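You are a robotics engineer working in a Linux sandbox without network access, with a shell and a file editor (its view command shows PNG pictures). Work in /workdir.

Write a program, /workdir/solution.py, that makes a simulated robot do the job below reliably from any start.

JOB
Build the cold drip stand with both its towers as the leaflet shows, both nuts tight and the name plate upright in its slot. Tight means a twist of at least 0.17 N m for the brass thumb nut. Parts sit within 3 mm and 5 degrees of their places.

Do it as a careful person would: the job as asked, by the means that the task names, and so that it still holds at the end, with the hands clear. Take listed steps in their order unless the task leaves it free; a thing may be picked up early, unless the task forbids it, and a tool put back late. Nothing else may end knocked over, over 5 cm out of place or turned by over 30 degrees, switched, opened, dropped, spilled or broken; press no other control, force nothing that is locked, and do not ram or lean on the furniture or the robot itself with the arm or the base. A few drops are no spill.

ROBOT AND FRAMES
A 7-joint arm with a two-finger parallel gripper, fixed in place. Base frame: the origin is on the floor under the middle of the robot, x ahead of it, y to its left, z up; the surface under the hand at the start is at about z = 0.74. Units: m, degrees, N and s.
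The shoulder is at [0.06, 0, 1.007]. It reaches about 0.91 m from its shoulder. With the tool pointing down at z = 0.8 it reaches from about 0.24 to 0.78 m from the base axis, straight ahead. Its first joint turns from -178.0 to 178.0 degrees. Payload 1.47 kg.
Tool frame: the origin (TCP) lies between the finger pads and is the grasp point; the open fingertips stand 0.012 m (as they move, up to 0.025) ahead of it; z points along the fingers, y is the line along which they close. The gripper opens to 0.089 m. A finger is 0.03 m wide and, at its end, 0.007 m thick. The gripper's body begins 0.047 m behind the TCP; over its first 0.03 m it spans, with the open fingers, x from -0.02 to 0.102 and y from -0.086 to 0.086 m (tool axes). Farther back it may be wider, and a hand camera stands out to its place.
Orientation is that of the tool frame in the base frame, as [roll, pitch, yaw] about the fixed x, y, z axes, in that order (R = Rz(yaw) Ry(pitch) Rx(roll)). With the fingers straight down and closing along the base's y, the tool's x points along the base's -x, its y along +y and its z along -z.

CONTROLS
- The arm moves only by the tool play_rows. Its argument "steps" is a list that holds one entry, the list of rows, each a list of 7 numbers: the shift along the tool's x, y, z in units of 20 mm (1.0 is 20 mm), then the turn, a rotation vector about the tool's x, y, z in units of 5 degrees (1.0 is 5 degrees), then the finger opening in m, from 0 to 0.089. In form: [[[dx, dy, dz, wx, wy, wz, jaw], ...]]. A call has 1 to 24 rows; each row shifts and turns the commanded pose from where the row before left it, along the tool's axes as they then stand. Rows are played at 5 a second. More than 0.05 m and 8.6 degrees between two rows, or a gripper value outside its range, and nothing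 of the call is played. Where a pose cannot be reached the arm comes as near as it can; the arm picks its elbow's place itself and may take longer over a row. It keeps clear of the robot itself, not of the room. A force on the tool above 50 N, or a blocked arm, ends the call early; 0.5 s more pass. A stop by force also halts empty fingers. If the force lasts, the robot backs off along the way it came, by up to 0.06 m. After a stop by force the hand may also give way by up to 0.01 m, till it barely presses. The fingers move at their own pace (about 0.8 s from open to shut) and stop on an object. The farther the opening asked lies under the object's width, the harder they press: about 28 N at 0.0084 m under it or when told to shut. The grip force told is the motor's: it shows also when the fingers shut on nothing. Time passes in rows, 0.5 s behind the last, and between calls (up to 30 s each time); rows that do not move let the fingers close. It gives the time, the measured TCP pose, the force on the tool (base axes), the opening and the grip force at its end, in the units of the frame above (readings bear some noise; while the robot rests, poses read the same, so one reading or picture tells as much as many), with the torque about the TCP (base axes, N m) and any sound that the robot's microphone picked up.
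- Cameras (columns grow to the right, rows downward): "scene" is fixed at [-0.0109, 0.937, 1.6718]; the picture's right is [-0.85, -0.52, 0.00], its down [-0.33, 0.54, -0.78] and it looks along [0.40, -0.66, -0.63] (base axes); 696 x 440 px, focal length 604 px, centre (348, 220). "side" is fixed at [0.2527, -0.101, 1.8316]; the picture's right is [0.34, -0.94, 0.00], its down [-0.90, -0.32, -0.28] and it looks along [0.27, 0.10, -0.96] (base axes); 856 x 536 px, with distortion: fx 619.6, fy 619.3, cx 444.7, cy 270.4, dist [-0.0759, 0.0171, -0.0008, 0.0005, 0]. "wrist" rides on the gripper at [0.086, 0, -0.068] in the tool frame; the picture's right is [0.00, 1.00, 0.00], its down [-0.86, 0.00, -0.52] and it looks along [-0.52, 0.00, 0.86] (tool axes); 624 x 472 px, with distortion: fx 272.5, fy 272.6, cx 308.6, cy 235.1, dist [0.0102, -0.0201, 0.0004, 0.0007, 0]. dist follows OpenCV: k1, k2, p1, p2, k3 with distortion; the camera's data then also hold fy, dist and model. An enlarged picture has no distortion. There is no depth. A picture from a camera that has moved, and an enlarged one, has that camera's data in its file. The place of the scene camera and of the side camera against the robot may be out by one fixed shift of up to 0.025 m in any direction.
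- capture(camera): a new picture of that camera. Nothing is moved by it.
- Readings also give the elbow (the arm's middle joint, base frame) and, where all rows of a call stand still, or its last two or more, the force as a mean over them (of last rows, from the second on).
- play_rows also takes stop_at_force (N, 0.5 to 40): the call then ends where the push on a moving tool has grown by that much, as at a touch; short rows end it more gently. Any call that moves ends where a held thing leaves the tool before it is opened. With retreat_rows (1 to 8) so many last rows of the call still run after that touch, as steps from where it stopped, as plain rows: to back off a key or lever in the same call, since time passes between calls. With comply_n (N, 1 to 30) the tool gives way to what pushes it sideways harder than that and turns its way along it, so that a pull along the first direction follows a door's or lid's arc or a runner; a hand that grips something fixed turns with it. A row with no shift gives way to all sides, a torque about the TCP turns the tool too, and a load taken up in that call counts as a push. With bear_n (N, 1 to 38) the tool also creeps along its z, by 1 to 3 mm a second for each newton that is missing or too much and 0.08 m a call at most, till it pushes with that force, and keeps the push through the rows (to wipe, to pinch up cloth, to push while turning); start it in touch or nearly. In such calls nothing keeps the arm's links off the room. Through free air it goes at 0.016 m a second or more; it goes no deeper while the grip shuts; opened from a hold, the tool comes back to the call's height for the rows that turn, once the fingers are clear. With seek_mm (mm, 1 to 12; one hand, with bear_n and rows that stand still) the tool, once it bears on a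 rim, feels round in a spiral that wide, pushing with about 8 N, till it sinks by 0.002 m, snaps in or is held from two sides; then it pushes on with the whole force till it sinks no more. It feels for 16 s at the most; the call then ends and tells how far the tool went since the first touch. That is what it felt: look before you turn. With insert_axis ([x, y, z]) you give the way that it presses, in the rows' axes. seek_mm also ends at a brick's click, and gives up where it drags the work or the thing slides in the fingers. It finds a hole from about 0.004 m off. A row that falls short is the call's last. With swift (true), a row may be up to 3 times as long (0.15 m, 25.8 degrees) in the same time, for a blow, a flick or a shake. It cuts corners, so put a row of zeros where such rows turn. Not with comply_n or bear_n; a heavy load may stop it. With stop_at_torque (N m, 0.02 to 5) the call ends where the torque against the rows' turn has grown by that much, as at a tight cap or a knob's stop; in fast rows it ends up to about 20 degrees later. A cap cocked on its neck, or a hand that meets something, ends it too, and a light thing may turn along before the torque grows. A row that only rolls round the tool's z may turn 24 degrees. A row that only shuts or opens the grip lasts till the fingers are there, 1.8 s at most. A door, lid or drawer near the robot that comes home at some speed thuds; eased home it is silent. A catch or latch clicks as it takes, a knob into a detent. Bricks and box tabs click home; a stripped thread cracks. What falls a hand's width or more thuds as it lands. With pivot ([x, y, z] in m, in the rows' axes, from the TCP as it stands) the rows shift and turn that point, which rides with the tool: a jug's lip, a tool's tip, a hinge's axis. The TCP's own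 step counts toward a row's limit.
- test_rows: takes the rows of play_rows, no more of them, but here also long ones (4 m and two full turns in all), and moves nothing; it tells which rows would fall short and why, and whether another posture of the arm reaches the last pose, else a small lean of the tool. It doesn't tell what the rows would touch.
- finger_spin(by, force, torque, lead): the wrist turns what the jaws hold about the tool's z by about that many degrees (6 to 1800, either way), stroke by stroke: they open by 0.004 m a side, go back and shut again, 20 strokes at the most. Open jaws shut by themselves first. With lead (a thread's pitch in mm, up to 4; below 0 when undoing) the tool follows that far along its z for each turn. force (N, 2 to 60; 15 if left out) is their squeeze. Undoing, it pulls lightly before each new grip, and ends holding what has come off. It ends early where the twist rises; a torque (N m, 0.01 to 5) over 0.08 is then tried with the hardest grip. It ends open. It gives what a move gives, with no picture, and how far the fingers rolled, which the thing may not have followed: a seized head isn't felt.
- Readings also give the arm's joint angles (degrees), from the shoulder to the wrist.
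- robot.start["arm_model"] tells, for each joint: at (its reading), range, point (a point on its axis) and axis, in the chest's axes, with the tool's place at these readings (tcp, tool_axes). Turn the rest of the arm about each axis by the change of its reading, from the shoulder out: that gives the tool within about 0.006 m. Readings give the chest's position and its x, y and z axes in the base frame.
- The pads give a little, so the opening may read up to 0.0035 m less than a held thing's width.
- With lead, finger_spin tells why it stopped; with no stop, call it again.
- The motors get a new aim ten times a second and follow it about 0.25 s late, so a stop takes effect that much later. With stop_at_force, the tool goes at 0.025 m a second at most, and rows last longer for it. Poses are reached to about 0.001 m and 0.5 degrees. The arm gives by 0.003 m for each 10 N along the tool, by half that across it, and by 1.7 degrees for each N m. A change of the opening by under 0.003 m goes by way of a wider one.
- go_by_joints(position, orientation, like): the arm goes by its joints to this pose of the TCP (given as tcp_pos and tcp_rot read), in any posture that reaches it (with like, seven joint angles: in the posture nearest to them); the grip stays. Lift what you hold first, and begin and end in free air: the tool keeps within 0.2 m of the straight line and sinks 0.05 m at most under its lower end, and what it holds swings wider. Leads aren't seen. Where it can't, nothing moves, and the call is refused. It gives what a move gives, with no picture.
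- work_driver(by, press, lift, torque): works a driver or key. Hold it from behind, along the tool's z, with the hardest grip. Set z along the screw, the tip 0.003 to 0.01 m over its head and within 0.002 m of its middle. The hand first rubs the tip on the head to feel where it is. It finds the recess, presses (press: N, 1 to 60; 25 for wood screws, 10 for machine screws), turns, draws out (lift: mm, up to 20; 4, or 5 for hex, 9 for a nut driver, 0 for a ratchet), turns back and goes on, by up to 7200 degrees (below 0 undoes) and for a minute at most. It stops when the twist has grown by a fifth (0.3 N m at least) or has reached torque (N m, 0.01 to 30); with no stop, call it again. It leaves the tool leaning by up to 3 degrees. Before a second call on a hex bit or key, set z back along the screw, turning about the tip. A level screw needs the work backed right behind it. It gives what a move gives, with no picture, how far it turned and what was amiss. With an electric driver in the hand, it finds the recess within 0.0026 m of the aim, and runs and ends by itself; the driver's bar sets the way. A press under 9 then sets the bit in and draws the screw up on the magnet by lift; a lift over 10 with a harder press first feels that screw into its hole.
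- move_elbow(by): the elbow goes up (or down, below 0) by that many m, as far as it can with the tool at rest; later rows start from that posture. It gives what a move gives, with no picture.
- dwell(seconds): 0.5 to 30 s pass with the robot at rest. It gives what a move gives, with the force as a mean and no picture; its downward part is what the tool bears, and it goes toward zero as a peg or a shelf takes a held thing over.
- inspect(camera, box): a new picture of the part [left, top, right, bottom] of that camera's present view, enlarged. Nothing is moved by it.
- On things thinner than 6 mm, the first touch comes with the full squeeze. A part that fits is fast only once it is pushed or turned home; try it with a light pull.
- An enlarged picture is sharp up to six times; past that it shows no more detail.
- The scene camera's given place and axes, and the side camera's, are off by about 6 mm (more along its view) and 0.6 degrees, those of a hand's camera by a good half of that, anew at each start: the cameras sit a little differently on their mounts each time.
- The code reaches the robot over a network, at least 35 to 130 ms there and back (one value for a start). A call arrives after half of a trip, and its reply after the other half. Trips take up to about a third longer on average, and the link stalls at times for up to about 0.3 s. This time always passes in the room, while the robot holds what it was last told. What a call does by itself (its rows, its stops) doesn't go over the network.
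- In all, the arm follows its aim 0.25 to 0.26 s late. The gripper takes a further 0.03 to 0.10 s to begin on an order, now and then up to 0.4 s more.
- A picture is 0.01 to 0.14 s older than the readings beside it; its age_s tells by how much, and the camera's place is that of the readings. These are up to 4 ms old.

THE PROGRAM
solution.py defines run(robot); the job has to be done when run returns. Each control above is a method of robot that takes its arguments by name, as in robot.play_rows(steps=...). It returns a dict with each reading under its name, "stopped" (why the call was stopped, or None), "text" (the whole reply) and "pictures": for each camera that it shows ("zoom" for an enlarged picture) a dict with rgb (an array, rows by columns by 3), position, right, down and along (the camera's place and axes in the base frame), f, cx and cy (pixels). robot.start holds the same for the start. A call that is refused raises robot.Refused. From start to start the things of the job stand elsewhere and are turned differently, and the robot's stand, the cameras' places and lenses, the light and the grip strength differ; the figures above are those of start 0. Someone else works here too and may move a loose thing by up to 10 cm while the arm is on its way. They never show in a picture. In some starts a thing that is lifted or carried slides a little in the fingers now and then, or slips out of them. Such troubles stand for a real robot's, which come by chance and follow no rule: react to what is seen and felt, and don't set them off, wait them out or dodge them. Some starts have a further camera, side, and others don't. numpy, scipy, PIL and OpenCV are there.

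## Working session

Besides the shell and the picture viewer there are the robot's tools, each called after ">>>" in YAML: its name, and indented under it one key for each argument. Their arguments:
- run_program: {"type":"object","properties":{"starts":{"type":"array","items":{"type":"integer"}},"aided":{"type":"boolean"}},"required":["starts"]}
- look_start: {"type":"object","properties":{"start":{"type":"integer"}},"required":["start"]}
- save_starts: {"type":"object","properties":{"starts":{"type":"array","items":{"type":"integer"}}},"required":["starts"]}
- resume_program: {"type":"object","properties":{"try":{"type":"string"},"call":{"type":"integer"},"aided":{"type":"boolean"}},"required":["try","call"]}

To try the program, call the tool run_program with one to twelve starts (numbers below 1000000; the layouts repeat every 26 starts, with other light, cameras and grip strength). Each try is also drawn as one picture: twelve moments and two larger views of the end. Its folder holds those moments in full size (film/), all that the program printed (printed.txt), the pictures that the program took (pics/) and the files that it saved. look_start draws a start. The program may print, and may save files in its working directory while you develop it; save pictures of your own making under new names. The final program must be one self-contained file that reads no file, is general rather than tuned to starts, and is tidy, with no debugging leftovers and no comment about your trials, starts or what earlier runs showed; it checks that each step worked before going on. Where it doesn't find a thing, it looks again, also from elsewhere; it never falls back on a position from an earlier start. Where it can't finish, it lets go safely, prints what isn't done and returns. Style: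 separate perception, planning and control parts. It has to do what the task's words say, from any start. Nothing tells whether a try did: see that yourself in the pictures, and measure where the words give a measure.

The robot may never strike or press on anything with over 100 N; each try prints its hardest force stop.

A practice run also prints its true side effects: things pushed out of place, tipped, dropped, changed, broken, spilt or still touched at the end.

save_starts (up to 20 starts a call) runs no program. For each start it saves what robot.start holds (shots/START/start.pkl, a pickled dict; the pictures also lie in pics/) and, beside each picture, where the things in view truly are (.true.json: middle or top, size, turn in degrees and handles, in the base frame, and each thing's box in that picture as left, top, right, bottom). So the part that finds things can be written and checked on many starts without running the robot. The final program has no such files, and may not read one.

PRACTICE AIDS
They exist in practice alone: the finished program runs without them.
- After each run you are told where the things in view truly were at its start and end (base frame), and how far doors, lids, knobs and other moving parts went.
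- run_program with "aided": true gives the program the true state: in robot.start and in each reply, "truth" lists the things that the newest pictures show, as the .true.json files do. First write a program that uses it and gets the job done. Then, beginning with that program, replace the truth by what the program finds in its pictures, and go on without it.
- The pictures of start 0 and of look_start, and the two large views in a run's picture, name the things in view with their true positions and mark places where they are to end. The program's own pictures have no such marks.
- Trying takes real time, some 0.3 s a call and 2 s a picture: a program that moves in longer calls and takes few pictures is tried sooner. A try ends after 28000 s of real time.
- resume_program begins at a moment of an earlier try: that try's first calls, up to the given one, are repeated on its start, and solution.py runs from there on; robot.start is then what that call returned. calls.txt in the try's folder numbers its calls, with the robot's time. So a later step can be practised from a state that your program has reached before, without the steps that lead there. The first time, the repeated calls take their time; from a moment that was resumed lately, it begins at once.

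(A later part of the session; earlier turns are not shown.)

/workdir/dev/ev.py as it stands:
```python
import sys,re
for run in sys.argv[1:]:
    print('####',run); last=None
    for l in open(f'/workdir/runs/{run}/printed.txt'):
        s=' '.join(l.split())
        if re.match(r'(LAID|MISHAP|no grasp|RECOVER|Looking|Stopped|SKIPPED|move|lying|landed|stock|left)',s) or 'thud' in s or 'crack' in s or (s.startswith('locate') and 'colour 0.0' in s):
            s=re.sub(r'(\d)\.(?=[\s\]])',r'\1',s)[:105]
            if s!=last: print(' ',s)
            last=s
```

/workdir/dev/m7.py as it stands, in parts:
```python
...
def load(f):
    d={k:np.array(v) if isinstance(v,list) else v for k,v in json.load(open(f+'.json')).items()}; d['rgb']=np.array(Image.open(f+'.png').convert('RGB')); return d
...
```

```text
truly, at the start (base frame, m): amber carafe middle [0.621, 0.221, 0.777], turned 154.0 degrees; wooden column middle [0.575, 0.304, 0.788], turned -136.0 degrees; clear brew glass middle [0.415, 0.428, 0.774], turned -41.0 degrees; steel filter basket middle [0.318, 0.487, 0.762], turned 135.0 degrees; white spreader disc middle [0.505, 0.549, 0.748], turned -147.0 degrees; black drip valve middle [0.662, 0.372, 0.754], turned -159.0 degrees; blue water tank middle [0.408, 0.334, 0.769], turned 171.0 degrees; wooden tank lid middle [0.557, 0.42, 0.752], turned -92.0 degrees; amber carafe middle [0.317, -0.153, 0.777], turned 70.0 degrees; wooden column middle [0.675, -0.259, 0.788], turned -13.0 degrees; clear brew glass middle [0.645, -0.081, 0.774], turned 152.0 degrees; steel filter basket middle [0.346, -0.291, 0.762], turned 168.0 degrees; white spreader disc middle [0.421, -0.178, 0.748], turned 6.0 degrees; black drip valve middle [0.349, -0.059, 0.754],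 turned 41.0 degrees; blue water tank middle [0.502, -0.236, 0.769], turned -72.0 degrees; wooden tank lid middle [0.602, -0.267, 0.752], turned 131.0 degrees
truly, at the end (base frame, m): amber carafe middle [0.517, 0.113, 0.801], turned -26.0 degrees; wooden column middle [0.517, 0.178, 0.812], turned -156.0 degrees; clear brew glass middle [0.518, 0.027, 0.886], turned -81.0 degrees; steel filter basket middle [0.518, 0.114, 0.906], turned 76.0 degrees; white spreader disc middle [0.518, 0.026, 0.916], turned 170.0 degrees; black drip valve middle [0.518, 0.026, 0.935], turned 174.0 degrees; blue water tank middle [0.519, 0.114, 0.971], turned 131.0 degrees; wooden tank lid middle [0.52, 0.113, 1.005], turned -132.0 degrees; amber carafe middle [0.517, 0.027, 0.801], turned -56.0 degrees; wooden column middle [0.517, -0.038, 0.812], turned 23.0 degrees; clear brew glass middle [0.517, 0.114, 0.886], turned -158.0 degrees; steel filter basket middle [0.518, 0.026, 0.906], turned -131.0 degrees; white spreader disc middle [0.519, 0.113, 0.916], turned 9.0 degrees; black drip valve middle [0.519, 0.113, 0.935], turned 51.0 degrees; blue water tank middle [0.518, 0.026, 0.971], turned -32.0 degrees; wooden tank lid middle [0.519, 0.026, 1.005], turned 170.0 degrees
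 [0.2, -0.6, -0.5] w 31.7/0 J3 -4 J7 -78  
   set_jaw     t894 n1 [ 602.2 -267.8  778.8] err [ 0.1 -0.  -0.1] F [-0.8, 0.8, -0.6] w 15.3/28 J3 -4 J7 -79  
   rise        t896 n3 [ 601.1 -268.5  809. ] err [-1.  -0.7  0.6] F [-0.7, 0.2, 0.3] w 15.3/28 J3 -4 J7 -78  
   travel      t899 n15 [ 517.5   25.1 1059. ] err [-0.4 -1.  -1.8] F [-0.7, 0.2, -0.9] w 15.3/28 J3 9 J7 -88  
   shot 69
    hold 0.89 [0. 0. 0.] pitch 0.0
   line_up     t901 n2 [ 517.7   25.  1050.8] err [-0.2 -1.1 -0. ] F [0.0, 0.2, 1.0] w 15.3/28 J3 9 J7 -88  
   feel_toward t901 n1 [ 518.1   26.2 1049.5] err [0.2 0.1 0.2] F [0.0, -0.4, 0.1] w 15.3/28 J3 9 J7 -87  
   feel_toward t903 n4 [ 518.9   26.3 1031.4] err [0.8 0.1 4.6] F [-0.3, 0.0, 0.7] w 15.3/28 J3 9 J7 -87 stopped in row 4: the force on the tool changed by as much as was aske 
    short -0.4 [1.  0.2]
   set_jaw     t904 n1 [ 518.8   26.3 1031.4] err [-0.1  0.   0. ] F [0.0, 0.0, -0.7] w 27.5/0 J3 9 J7 -87  
   rise        t905 n4 [ 518.    25.1 1062.4] err [-0.8 -1.2  0.6] F [0.6, 0.2, -0.6] w 27.5/0 J3 9 J7 -87  
   shot 70
    seat tank lid [0.6 1.5] free [ 0.5  1.5 -0. ] tilt 0.2 scores 0.89 0.89
   set_jaw     t907 n1 [ 518.1   25.1 1062.3] err [-0.4 -0.7  0.3] F [-1.1, -0.1, 0.1] w 39.5/0 J3 9 J7 -87  
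   rise        t910 n12 [ 520.3   25.5 1110.4] err [ 1.9 -0.1 -1.7] F [-0.1, 0.1, 0.2] w 39.5/0 J3 9 J7 -87  
   travel      t913 n13 [ 386.2   46.5 1120. ] err [-0.6  1.   0. ] F [-0.4, -1.3, -0.2] w 39.5/0 J3 15 J7 -8  
The stand is built.

start 36: the program ran to its end; ended at 1085 s after 478 calls; force stops 0; side effects: none; picture: runs/022_start36/film.png
truly, at the start (base frame, m): amber carafe middle [0.655, 0.367, 0.777], turned -38.0 degrees; wooden column middle [0.559, 0.215, 0.788], turned -130.0 degrees; clear brew glass middle [0.535, 0.318, 0.774], turned -83.0 degrees; steel filter basket middle [0.493, 0.436, 0.762], turned -124.0 degrees; white spreader disc middle [0.352, 0.408, 0.748], turned 15.0 degrees; black drip valve middle [0.468, 0.563, 0.754], turned -54.0 degrees; blue water tank middle [0.367, 0.5, 0.769], turned 21.0 degrees; wooden tank lid middle [0.428, 0.302, 0.752], turned 8.0 degrees; amber carafe middle [0.626, -0.345, 0.777], turned -64.0 degrees; wooden column middle [0.533, -0.068, 0.788], turned 60.0 degrees; clear brew glass middle [0.644, -0.231, 0.774], turned 90.0 degrees; steel filter basket middle [0.417, -0.14, 0.762], turned 77.0 degrees; white spreader disc middle [0.528, -0.221, 0.748], turned -117.0 degrees; black drip valve middle [0.282, -0.025, 0.754], turned -89.0 degrees; blue water tank middle [0.324, -0.2, 0.769], turned 82.0 degrees; wooden tank lid middle [0.57, 0.015, 0.752], turned 105.0 degrees
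truly, at the end (base frame, m): amber carafe middle [0.468, 0.162, 0.801], turned 130.0 degrees; wooden column middle [0.467, 0.228, 0.812], turned -157.0 degrees; clear brew glass middle [0.467, 0.163, 0.886], turned -23.0 degrees; steel filter basket middle [0.468, 0.163, 0.906], turned -155.0 degrees; black drip valve middle [0.468, 0.164, 0.935], turned -95.0 degrees; blue water tank middle [0.468, 0.164, 0.971], turned -29.0 degrees; wooden tank lid middle [0.467, 0.164, 1.005], turned -40.0 degrees; amber carafe middle [0.467, 0.078, 0.801], turned 165.0 degrees; wooden column middle [0.466, 0.012, 0.812], turned 101.0 degrees; clear brew glass middle [0.468, 0.078, 0.886], turned 160.0 degrees; steel filter basket middle [0.469, 0.077, 0.906], turned 120.0 degrees; white spreader disc middle [0.468, 0.076, 0.916], turned -67.0 degrees; black drip valve middle [0.468, 0.077, 0.935], turned -59.0 degrees; blue water tank middle [0.469, 0.077, 0.971], turned 142.0 degrees; wooden tank lid middle [0.469, 0.077, 1.005], turned 120.0 degrees; wooden bridge middle [0.467, 0.121, 0.866], turned -90.0 degrees
1] F [0.6, 0.1, -0.2] w 16.0/28 J3 -2 J7 -74  
   rise        t1067 n3 [584.6 -25.9 807.7] err [-0.5 -1.  -1.1] F [0.6, 0.0, -0.2] w 16.0/28 J3 -2 J7 -74  
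   travel      t1071 n14 [ 468.2   76.1 1062. ] err [-0.5 -0.9  0.8] F [0.0, 0.0, 0.4] w 16.0/28 J3 4 J7 -80  
   shot 87
    hold 0.86 [0. 0. 0.] pitch 0.0
   line_up     t1072 n2 [ 469.7   76.7 1051.4] err [ 1.  -0.3  0.2] F [0.7, 0.2, -0.8] w 16.0/28 J3 4 J7 -80  
   feel_toward t1073 n1 [ 468.8   77.4 1049.7] err [0.1 0.4 0. ] F [0.1, 0.0, 0.1] w 16.0/28 J3 4 J7 -80  
   feel_toward t1074 n1 [ 468.8   77.3 1048.5] err [0.1 0.3 0.3] F [1.1, 0.7, -0.7] w 16.0/28 J3 4 J7 -80  
   feel_toward t1075 n4 [ 468.8   76.9 1032.1] err [ 0.  -0.4  4.9] F [0.3, 0.1, 0.8] w 16.0/28 J3 4 J7 -80 stopped in row 4: the force on the tool changed by as much as was aske 
    short -0.1 [ 0.1 -0.1]
   set_jaw     t1076 n1 [ 468.8   76.9 1032.1] err [0. 0. 0.] F [0.7, 0.0, -0.5] w 27.5/0 J3 4 J7 -80  
   rise        t1077 n3 [ 468.1   76.1 1060.7] err [-0.7 -0.8 -1.1] F [0.9, 0.2, -0.6] w 27.5/0 J3 4 J7 -80  
   shot 88
    seat tank lid [-0.2  1.6] free [-0.3  1.6 -0.1] tilt 0.3 scores 0.92 0.92
   set_jaw     t1078 n1 [ 468.3   76.2 1061.7] err [-0.2 -0.4  0.4] F [-0.9, 0.0, 0.3] w 39.4/0 J3 4 J7 -80  
   rise        t1082 n12 [ 468.3   76.6 1110.4] err [-0.1  0.2 -1. ] F [0.2, 0.1, -0.4] w 39.4/0 J3 4 J7 -80  
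   travel      t1084 n12 [ 379.7   86.2 1121.7] err [0.8 1.3 1.7] F [0.2, -0.2, -0.3] w 39.4/0 J3 13 J7 -6  
The stand is built.

start 35: the program ran to its end; ended at 1017 s after 460 calls; force stops 0; side effects: none; picture: runs/022_start35/film.png
truly, at the start (base frame, m): amber carafe middle [0.726, -0.13, 0.777], turned 49.0 degrees; wooden column middle [0.762, -0.26, 0.788], turned 33.0 degrees; clear brew glass middle [0.574, 0.08, 0.774], turned 65.0 degrees; steel filter basket middle [0.66, 0.123, 0.762], turned 151.0 degrees; white spreader disc middle [0.581, -0.386, 0.748], turned -115.0 degrees; black drip valve middle [0.855, 0.024, 0.754], turned 165.0 degrees; blue water tank middle [0.868, -0.244, 0.769], turned -162.0 degrees; wooden tank lid middle [0.629, -0.154, 0.752], turned 49.0 degrees; amber carafe middle [0.291, -0.687, 0.777], turned 137.0 degrees; wooden column middle [0.285, -0.329, 0.788], turned -35.0 degrees; clear brew glass middle [0.217, -0.477, 0.774], turned 169.0 degrees; steel filter basket middle [0.644, -0.315, 0.762], turned -59.0 degrees; white spreader disc middle [0.39, -0.575, 0.748], turned 110.0 degrees; black drip valve middle [0.164, -0.362, 0.754], turned 0.0 degrees; blue water tank middle [0.342, -0.487, 0.769], turned 144.0 degrees; wooden tank lid middle [0.487, -0.456, 0.752], turned 37.0 degrees
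truly, at the end (base frame, m): amber carafe middle [0.516, -0.287, 0.801], turned -151.0 degrees; wooden column middle [0.409, -0.392, 0.812], turned -68.0 degrees; clear brew glass middle [0.456, -0.346, 0.886], turned 25.0 degrees; steel filter basket middle [0.456, -0.347, 0.906], turned 111.0 degrees; white spreader disc middle [0.518, -0.288, 0.916], turned -117.0 degrees; black drip valve middle [0.456, -0.348, 0.935], turned -156.0 degrees; blue water tank middle [0.456, -0.348, 0.971], turned -102.0 degrees; wooden tank lid middle [0.517, -0.286, 1.005], turned 19.0 degrees; amber carafe middle [0.456, -0.347, 0.801], turned -102.0 degrees; wooden column middle [0.562, -0.24, 0.812], turned -22.0 degrees; clear brew glass middle [0.517, -0.286, 0.886], turned -91.0 degrees; steel filter basket middle [0.517, -0.287, 0.906], turned -109.0 degrees; white spreader disc middle [0.456, -0.347, 0.916], turned 79.0 degrees; black drip valve middle [0.517, -0.287, 0.935], turned 29.0 degrees; blue water tank middle [0.517, -0.287, 0.971], turned -176.0 degrees; wooden tank lid middle [0.456, -0.348, 1.005], turned 47.0 degrees
-14 J7 -88  
   set_jaw     t998 n1 [ 464.  -504.2  779.5] err [0.1 0.4 0.2] F [-0.4, 0.0, -1.1] w 16.1/28 J3 -14 J7 -89  
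   rise        t999 n3 [ 464.3 -503.   808.9] err [ 0.4  1.4 -0.1] F [-0.1, -0.1, -0.4] w 16.1/28 J3 -14 J7 -88  
   travel      t1003 n14 [ 455.2 -346.7 1061.1] err [-1.2  0.7 -0.4] F [0.4, -0.2, -0.5] w 16.1/28 J3 -11 J7 -88  
   shot 74
    hold 0.86 [ 0.   0.  -0.4] pitch 0.0
   line_up     t1004 n2 [ 456.5 -347.3 1050.6] err [ 0.1  0.1 -0.5] F [0.6, 0.7, 0.0] w 16.1/28 J3 -11 J7 -88  
   feel_toward t1005 n1 [ 456.5 -347.  1049.9] err [0.1 0.4 0.3] F [0.1, 0.5, 0.4] w 16.1/28 J3 -11 J7 -88  
   feel_toward t1007 n4 [ 456.3 -347.3 1032.3] err [-0.2 -0.3  5.2] F [-0.2, 0.1, 0.9] w 16.1/28 J3 -11 J7 -88 stopped in row 4: the force on the tool changed by as much as was aske 
    short 0.2 [0.  0.1]
   set_jaw     t1008 n1 [ 456.3 -347.2 1032.2] err [ 0.   0.1 -0.1] F [-0.6, 0.4, 0.0] w 28.6/0 J3 -11 J7 -88  
   rise        t1009 n3 [ 455.7 -347.8 1062.6] err [-0.6 -0.6  0.7] F [0.2, 0.6, -0.1] w 28.6/0 J3 -11 J7 -88  
   shot 75
    seat tank lid [0.5 1.4] free [0.3 1.4 0.3] tilt 0.2 scores 0.89 0.89
   set_jaw     t1011 n1 [ 455.8 -347.7 1062.6] err [-0.2 -0.2  0.4] F [-0.4, 0.4, -0.3] w 40.3/0 J3 -11 J7 -88  
   rise        t1014 n12 [ 456.5 -346.7 1110.9] err [ 0.5  0.8 -1.4] F [-0.1, -0.8, -0.3] w 40.3/0 J3 -11 J7 -88  
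   travel      t1017 n13 [ 321.8 -200.6 1117.7] err [-0.3 -0.1 -2.3] F [-0.6, -0.5, 0.5] w 40.3/0 J3 -3 J7 1  
The stand is built.
```

```bash
cd /workdir; sed -i "s/print('\\\\n' \* 1000)  # DEV/print('=' * 1100)  # DEV/" src/e_job.py; tail -2 src/e_job.py; python3 dev/ev.py 022_start{16,18,19,20,21,22,23,24,25,36,35} | cut -c1-120; grep -h "twists" runs/022*/printed.txt | cut -c1-130
```

```text
    print("Not done: " + ", ".join(kind.name for kind, _ in left) if left else "The stand is built.")
    print('=' * 1100)  # DEV
#### 022_start16
  stock 20 missing []
  move water tank [445 503 740] tilt 0 [ 0.63 52.61 0 10 -0 ] -> [ 0.65 56.56 0 10 -0 ]
  move water tank [789 135 740] tilt 0 [ 0.74 10.51 0 10 -0 ] -> [ 0.68 8.41 0 10 -0 ]
#### 022_start18
  stock 20 missing []
  move filter basket [ 531 -561 740] tilt 0 [ 0.73 -50.01 30.03 10 -0 ] -> [ 0.59 -54.93 30.07 10 -0 ]
  Looking again: the filter basket isn't where it was.
  lying filter basket [ 472 -609.9 761.9] bottom -0.2 hue 0.2 0.94/0 0.50/179 0.28/82 0.26/84 0.20/82 0.19/
  stock 20 missing []
  move water tank [ 622 -521 740] tilt 0 [ 0.76 -42.87 0 20 -0 ] -> [ 0.59 -54.89 0 20 -0 ]
  move brew glass [ 587 -684 740] tilt 0 [ 0.86 -52.39 0 44 -0 ] -> [ 0.64 -69.67 0 44 -0 ]
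  move name plate [ 640 -224 740] tilt 0 [ 0.62 -21.03 -148.99 10 -0 ] -> [ 0.63 -20.49 -149.05 10 -0 ]
  move column [ 314 -678 740] tilt 0 [ 0.72 -69.45 0 10 -0 ] -> [ 0.57 -66.97 0 10 -0 ]
  move filter basket [ 472 -610 740] tilt 0 [ 0.74 -55.96 0 10 -0 ] -> [ 0.68 -70.79 0 10 -0 ]
  Looking again: the filter basket slipped out of the fingers.
  landed filter basket 0.32 [ 1.5 6.7 -2.5] tilt 8
  lying filter basket [ 528.2 -635.4 766.7] bottom 0.3 hue 0.4 0.74/82 0.30/83 0.25/2 0.23/84 0.21/84 0.20/
  stock 9 missing []
  move filter basket [ 509 -627 763] tilt 83 [ 0.8 -53.07 29.5 30 -0 ] -> [ 0.47 -55.74 -88.2 30 -0 ]
  locate filter basket [ 507.6 -626.2] shift 1.1 score 0.69 colour 0.0
  move filter basket [ 356 -370 763] tilt 83 [ 0.47 -56.48 -87.28 -28 -0 ] -> [ 0.47 -55.83 91.89 55 -0 ]
  locate filter basket [ 355.7 -368.3] shift 2.1 score 0.75 colour 0.0
  move tank lid [ 493 -678 740] tilt 0 [ 0.8 -57.46 0 30 -0 ] -> [ 0.67 -55.97 0 30 -0 ]
#### 022_start19
  stock 20 missing []
  move tank lid [473 558 740] tilt 0 [ 0.69 53.49 45 0 -0 ] -> [ 0.66 71.04 45 -0 -0 ]
  move carafe [259 778 740] tilt 0 [ 0.8 75.66 0 30 -0 ] -> [ 0.66 95.47 0 30 -0 ]
  move filter basket [801 229 740] tilt 0 [ 0.77 17.15 0 20 -0 ] -> [ 0.68 20.29 0 20 -0 ]
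  move tank lid [847 60 740] tilt 0 [ 0.79 4.36 0 20 -0 ] -> [ 0.67 5.88 0 20 -0 ]
#### 022_start20
  stock 20 missing []
  move thumb nut [429 501 740] tilt 0 [ 0.62 53.66 30 -0 -0 ] -> [ 0.63 55.02 30 -0 -0 ]
  move brew glass [380 704 740] tilt 0 [ 0.77 65.61 -30.07 20 -0 ] -> [ 0.67 56.16 -30.14 20 -0 ]
  move brew glass [767 49 740] tilt 0 [ 0.71 3.93 0 10 -0 ] -> [ 0.67 3.46 0 10 -0 ]
  move water tank [227 721 740] tilt 0 [ 0.74 76.97 0 10 -0 ] -> [ 0.68 75.82 0 10 -0 ]
  move tank lid [833 289 740] tilt 0 [ 0.82 20.48 0 30 -0 ] -> [ 0.67 17.97 0 30 -0 ]
#### 022_start21
  stock 20 missing []
  move thumb nut [366 560 740] tilt 0 [ 0.64 61.31 75 0 -0 ] -> [ 0.66 60.44 75 0 -0 ]
  move spreader disc [171 802 740] tilt 0 [ 0.81 82.14 0 30 -0 ] -> [ 0.67 72.84 0 30 -0 ]
  Looking again: the water tank slipped out of the fingers.
  lying water tank [160.2 661.9 769.5] bottom 0.4 hue 0.5 0.86/0 0.65/180 0.36/34 0.34/34 0.34/34 0.34/36 0
  stock 4 missing []
#### 022_start22
  stock 20 missing []
  Looking again: the carafe isn't where it was.
  lying carafe [636.9 183.9 777.8] bottom 0.1 hue 0.1 0.88/0 0.50/180 0.32/89 0.32/92 0.31/91 0.31/91 0.27/
  stock 19 missing []
  move brew glass [765 -88 740] tilt 0 [ 0.71 -7.14 -104.94 -10 -0 ] -> [ 0.67 -6.71 -104.87 -10 -0 ]
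  move drip valve [611 668 740] tilt 0 [ 0.86 50.47 0 50 -0 ] -> [ 0.67 50.02 0 50 -0 ]
  move tank lid [355 664 740] tilt 0 [ 0.73 66.05 0 10 -0 ] -> [ 0.67 65.92 0 10 -0 ]
#### 022_start23
  stock 20 missing []
  move carafe [ 92 736 740] tilt 0 [ 0.74 87.51 0 10 -0 ] -> [ 0.67 95.04 0 10 -0 ]
  move brew glass [770 230 740] tilt 0 [ 0.75 17.94 0 10 -0 ] -> [ 0.66 8.7 0 10 -0 ]
  Looking again: the brew glass slipped out of the fingers.
  lying brew glass [765.4 230.8 774.3] bottom 0.1 hue 0.3 0.79/0 0.31/177 0.19/90 0.18/89 0.18/89 0.17/89 0
  stock 11 missing []
  move brew glass [765 231 740] tilt 0 [ 0.74 18.12 0 10 -0 ] -> [ 0.66 8.7 0 10 -0 ]
  Looking again: the filter basket slipped out of the fingers.
  lying filter basket [542.9 207.5 761.9] bottom -0.6 hue 0.1 0.93/1 0.57/177 0.27/84 0.26/83 0.26/83 0.23/
  stock 10 missing []
#### 022_start24
  stock 20 missing []
  move carafe [699 324 740] tilt 0 [ 0.72 26.85 0 10 -0 ] -> [ 0.68 25.68 0 10 -0 ]
  move carafe [ 500 -565 740] tilt 0 [ 0.72 -52.07 0 10 -0 ] -> [ 0.67 -56.55 0 10 -0 ]
  move thumb nut [ 602 -489 740] tilt 0 [ 0.73 -42.13 15.03 10 -0 ] -> [ 0.66 -49.45 15.06 10 -0 ]
  move brew glass [ 672 -399 740] tilt 0 [ 0.73 -33.11 0 10 -0 ] -> [ 0.67 -30.2 0 10 -0 ]
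#### 022_start25
  stock 20 missing []
#### 022_start36
  stock 20 missing []
  move tank lid [570 15 740] tilt 0 [ 0.51 1.67 60 -0 -0 ] -> [ 0.53 -2.68 60 -0 -0 ]
  move tank lid [427 303 740] tilt 0 [ 0.48 39.57 -30 0 -0 ] -> [ 0.49 42.18 -30 -0 -0 ]
  Looking again: the tank lid isn't where it was.
  lying tank lid [332.7 331.7 752.2] bottom -0.3 hue 0.2 0.94/1 0.62/174 0.57/151 0.56/151 0.56/151 0.54/15
  stock 20 missing []
  move drip valve [282 -25 740] tilt 0 [ 0.22 -6.49 -0 -10 -0 ] -> [ 0.32 -56.78 -0 -10 -0 ]
  move thumb nut [213 -67 740] tilt 0 [ 0.17 -23.74 -0 -20 -0 ] -> [ 0.3 -12.78 -0 -20 -0 ]
#### 022_start35
  stock 20 missing []
  move tank lid [ 487 -455 740] tilt 0 [ 0.62 -46.86 -30 0 -0 ] -> [ 0.65 -51.31 -30 -0 -0 ]
  move carafe [ 291 -688 740] tilt 0 [ 0.72 -71.41 0 10 -0 ] -> [ 0.68 -72.14 0 10 -0 ]
  move column [ 762 -260 740] tilt 0 [ 0.75 -20.31 0 20 -0 ] -> [ 0.67 -18.11 0 20 -0 ]
  move drip valve [854 24 740] tilt 0 [ 0.79 1.72 0 20 -0 ] -> [ 0.67 1.13 0 20 -0 ]
  move water tank [ 868 -244 740] tilt 0 [ 0.84 -16.82 -0 38 -0 ] -> [ 0.67 -8.34 -0 38 -0 ]
    twists [0.1, 0.07, -0.01, 0.16, 0.19, 0.17, 0.24, 0.24, 0.3]
    twists [0.17, 0.16, 0.2, 0.16, 0.15, 0.13, 0.08, 0.1, 0.03, 0.05, 0.04, 0.14, 0.11, 0.16, 0.23, 0.28]
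    twists [0.15, 0.2, 0.22, 0.19, 0.18, 0.14, 0.14, 0.14, 0.13, 0.14, 0.12, 0.11, 0.08, 0.04, 0.07, 0.05, 0.0, -0.05, 0.1, 0.11, 
    twists [0.21, 0.19, 0.13, 0.13, 0.13, 0.12, 0.07, 0.07, 0.08, 0.06, 0.07, -0.05, 0.04, 0.11, 0.16, 0.2, 0.24, 0.2, 0.13, 0.16,
    twists [0.02, 0.05, 0.12, 0.16, 0.19, 0.23, 0.24]
    twists [0.12, 0.26, 0.19, 0.27]
    twists [0.23, 0.21, 0.32]
    twists [0.12, 0.14, 0.1, 0.15, 0.12, 0.08, 0.05, 0.02, 0.02, 0.07, 0.11, 0.16, 0.22, 0.2, 0.29]
    twists [0.13, 0.15, 0.28, 0.19, 0.2]
    twists [0.13, 0.12, 0.08, 0.09, 0.1, 0.03, 0.04, 0.0, 0.1, 0.11, 0.11, 0.14, 0.27, 0.11, 0.14, 0.17, 0.18, 0.18, 0.18, 0.13, 0
    twists [0.13, 0.17, 0.17, 0.16, 0.17, 0.06, 0.11, 0.09, 0.06, 0.03, 0.09, 0.11, 0.06, 0.16, 0.19, 0.28, 0.3]
    twists [0.13, 0.09, 0.08, 0.06, 0.07, 0.11, 0.1, 0.15, 0.17, 0.24, 0.26]
    twists [0.09, 0.13, 0.19, 0.24, 0.23]
    twists [0.11, 0.21, 0.15, 0.17, 0.22, 0.16, 0.17, 0.16, 0.16, 0.13, 0.12, 0.1, 0.11, 0.09, 0.08, 0.07, 0.06, 0.05, -0.02, 0.11
    twists [0.13, 0.14, 0.15, 0.18, 0.25, 0.29]
    twists [0.29, 0.24, 0.18]
    twists [0.18, 0.14, 0.13, 0.14, 0.13, 0.08, 0.11, 0.11, 0.05, 0.04, 0.14, 0.15, 0.14, 0.27, 0.25]
    twists [0.08, 0.07, 0.04, 0.05, 0.1, 0.14, 0.18, 0.24, 0.27]
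    twists [0.2, 0.17, 0.14, 0.15, 0.1, 0.08, 0.06, 0.01, 0.06, 0.02, 0.09, 0.15, 0.18, 0.19, 0.27, 0.24]
    twists [0.05, 0.05, 0.07, -0.02, 0.08, 0.11, 0.13, 0.23, 0.26, 0.2]
    twists [0.22, 0.16, 0.16, 0.12, 0.16, 0.08, 0.07, 0.11, 0.06, 0.08, 0.12, 0.16, 0.15, 0.25, 0.28]
    twists [0.13, 0.18, 0.21, 0.19, 0.05, 0.16, 0.12, 0.09, -0.07, 0.08, 0.09, 0.1, 0.2, 0.29, 0.24]
```

```bash
cd /workdir && cat > dev/st.py <<'E'
import sys,re,glob,collections,numpy as np,pickle
np.set_printoptions(suppress=True,precision=2,linewidth=200)
R=collections.defaultdict(list)
for f in sorted(sum([glob.glob(f'/workdir/runs/{p}*/printed.txt') for p in sys.argv[1:]],[])):
    try: st=pickle.load(open(f.replace('printed.txt','state_0.pkl'),'rb'))['stand']
    except Exception: continue
    prev={}; line=''; tries=0
    for l in open(f):
        if l.startswith('== step'): n=int(l.split()[2]); tries=0; seek=0
        if l.strip().startswith('seek'): seek+=1
        m=re.match(r'\s+short (\S+) \[(.*?)\]',l)
        if m: held=np.array(m[2].split(),float)@st[:2,:2]; tries+=1
        m=re.match(r'\s+seat (.*?) \[(.*?)\]',l)
        if m:
            k=m[1].split()[-1]; v=np.array(m[2].split(),float); p=prev.get(n%2,np.zeros(2)) if n>=10 else np.zeros(2)
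            rest=p*(1-(0 if k=='disc' else min(1,.4/(np.linalg.norm(p)+1e-9))))
            R[k].append(np.r_[v,v-p,held,v-rest-held,tries>1,seek>0])
            if k!='disc': prev[n%2]=v
            if k=='lid': line+=' %s'%v
    print(f.split('/')[-2],line,end=' |')
print('\nkind  n  [seat xy, step xy, held-vs-rest xy, seen-vs-held xy, retried, seek] mean / std')
for k,v in R.items(): print('%-7s'%k,len(v),np.mean(v,0),np.std(v,0)[:8])
E
python3 dev/st.py 022
```

```text
022_start16  [-0.2  0.6] [0.1 0.9] |022_start19  [0.1 0.9] [0.1 0. ] |022_start20  [0.3 1.2] [0.1 0.7] |022_start21  [-0.6  0.3] [-0.2  1.9] |022_start22  [-1.4  0.8] [-0.5  0.2] |022_start23  [-0.4 -0. ] [-0.5  1.4] |022_start24  [-0.5  1.3] [1.3 0.9] |022_start25  [-0.4  2.5] [0.6 1.5] |022_start35  [-0.7  0.8] [0.5 1.4] |
kind  n  [seat xy, step xy, held-vs-rest xy, seen-vs-held xy, retried, seek] mean / std
plate   9 [-0.27 -0.02 -0.27 -0.02 -0.35  0.2   0.08 -0.22  0.67  0.67] [0.87 0.17 0.87 0.17 1.08 0.25 0.54 0.18]
carafe  18 [ 0.04  0.19  0.04  0.19 -0.03  0.02  0.07  0.18  0.06  0.  ] [0.3  0.3  0.3  0.3  0.3  0.34 0.25 0.28]
column  18 [ 0.36 -0.33  0.36 -0.33  0.31  0.19  0.05 -0.52  0.    0.  ] [0.28 0.44 0.28 0.44 0.51 0.49 0.46 0.33]
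shelf   9 [-0.03  0.19 -0.03  0.19  0.02  0.31 -0.05 -0.12  0.11  0.11] [0.32 0.2  0.32 0.2  0.38 0.19 0.23 0.22]
nut     18 [-0.17  0.1  -0.17  0.1  -0.13 -0.18 -0.04  0.28  0.06  0.06] [0.24 0.46 0.24 0.46 0.37 0.37 0.32 0.24]
glass   18 [-0.18  0.41 -0.18  0.41 -0.12  0.29 -0.06  0.12  0.06  0.06] [0.33 0.51 0.33 0.51 0.36 0.5  0.3  0.25]
basket  18 [-0.04  0.76  0.13  0.35 -0.03  0.58  0.07 -0.05  0.    0.  ] [0.42 0.46 0.35 0.46 0.39 0.4  0.24 0.21]
disc    18 [-0.43  0.53 -0.39 -0.23  0.08 -0.   -0.47 -0.23  0.06  0.  ] [1.26 0.95 1.19 0.96 0.41 0.46 1.24 0.84]
valve   18 [-0.23  0.88 -0.19  0.12 -0.08  0.51 -0.08 -0.08  0.    0.  ] [0.54 0.55 0.52 0.33 0.31 0.44 0.38 0.21]
tank    18 [-0.01  0.94  0.23  0.07  0.06  0.33  0.06  0.02  0.    0.  ] [0.71 0.53 0.53 0.38 0.36 0.38 0.3  0.28]
lid     18 [-0.13  0.96 -0.12  0.02 -0.1   0.4  -0.01 -0.08  0.    0.  ] [0.58 0.63 0.45 0.44 0.33 0.47 0.23 0.22]
```

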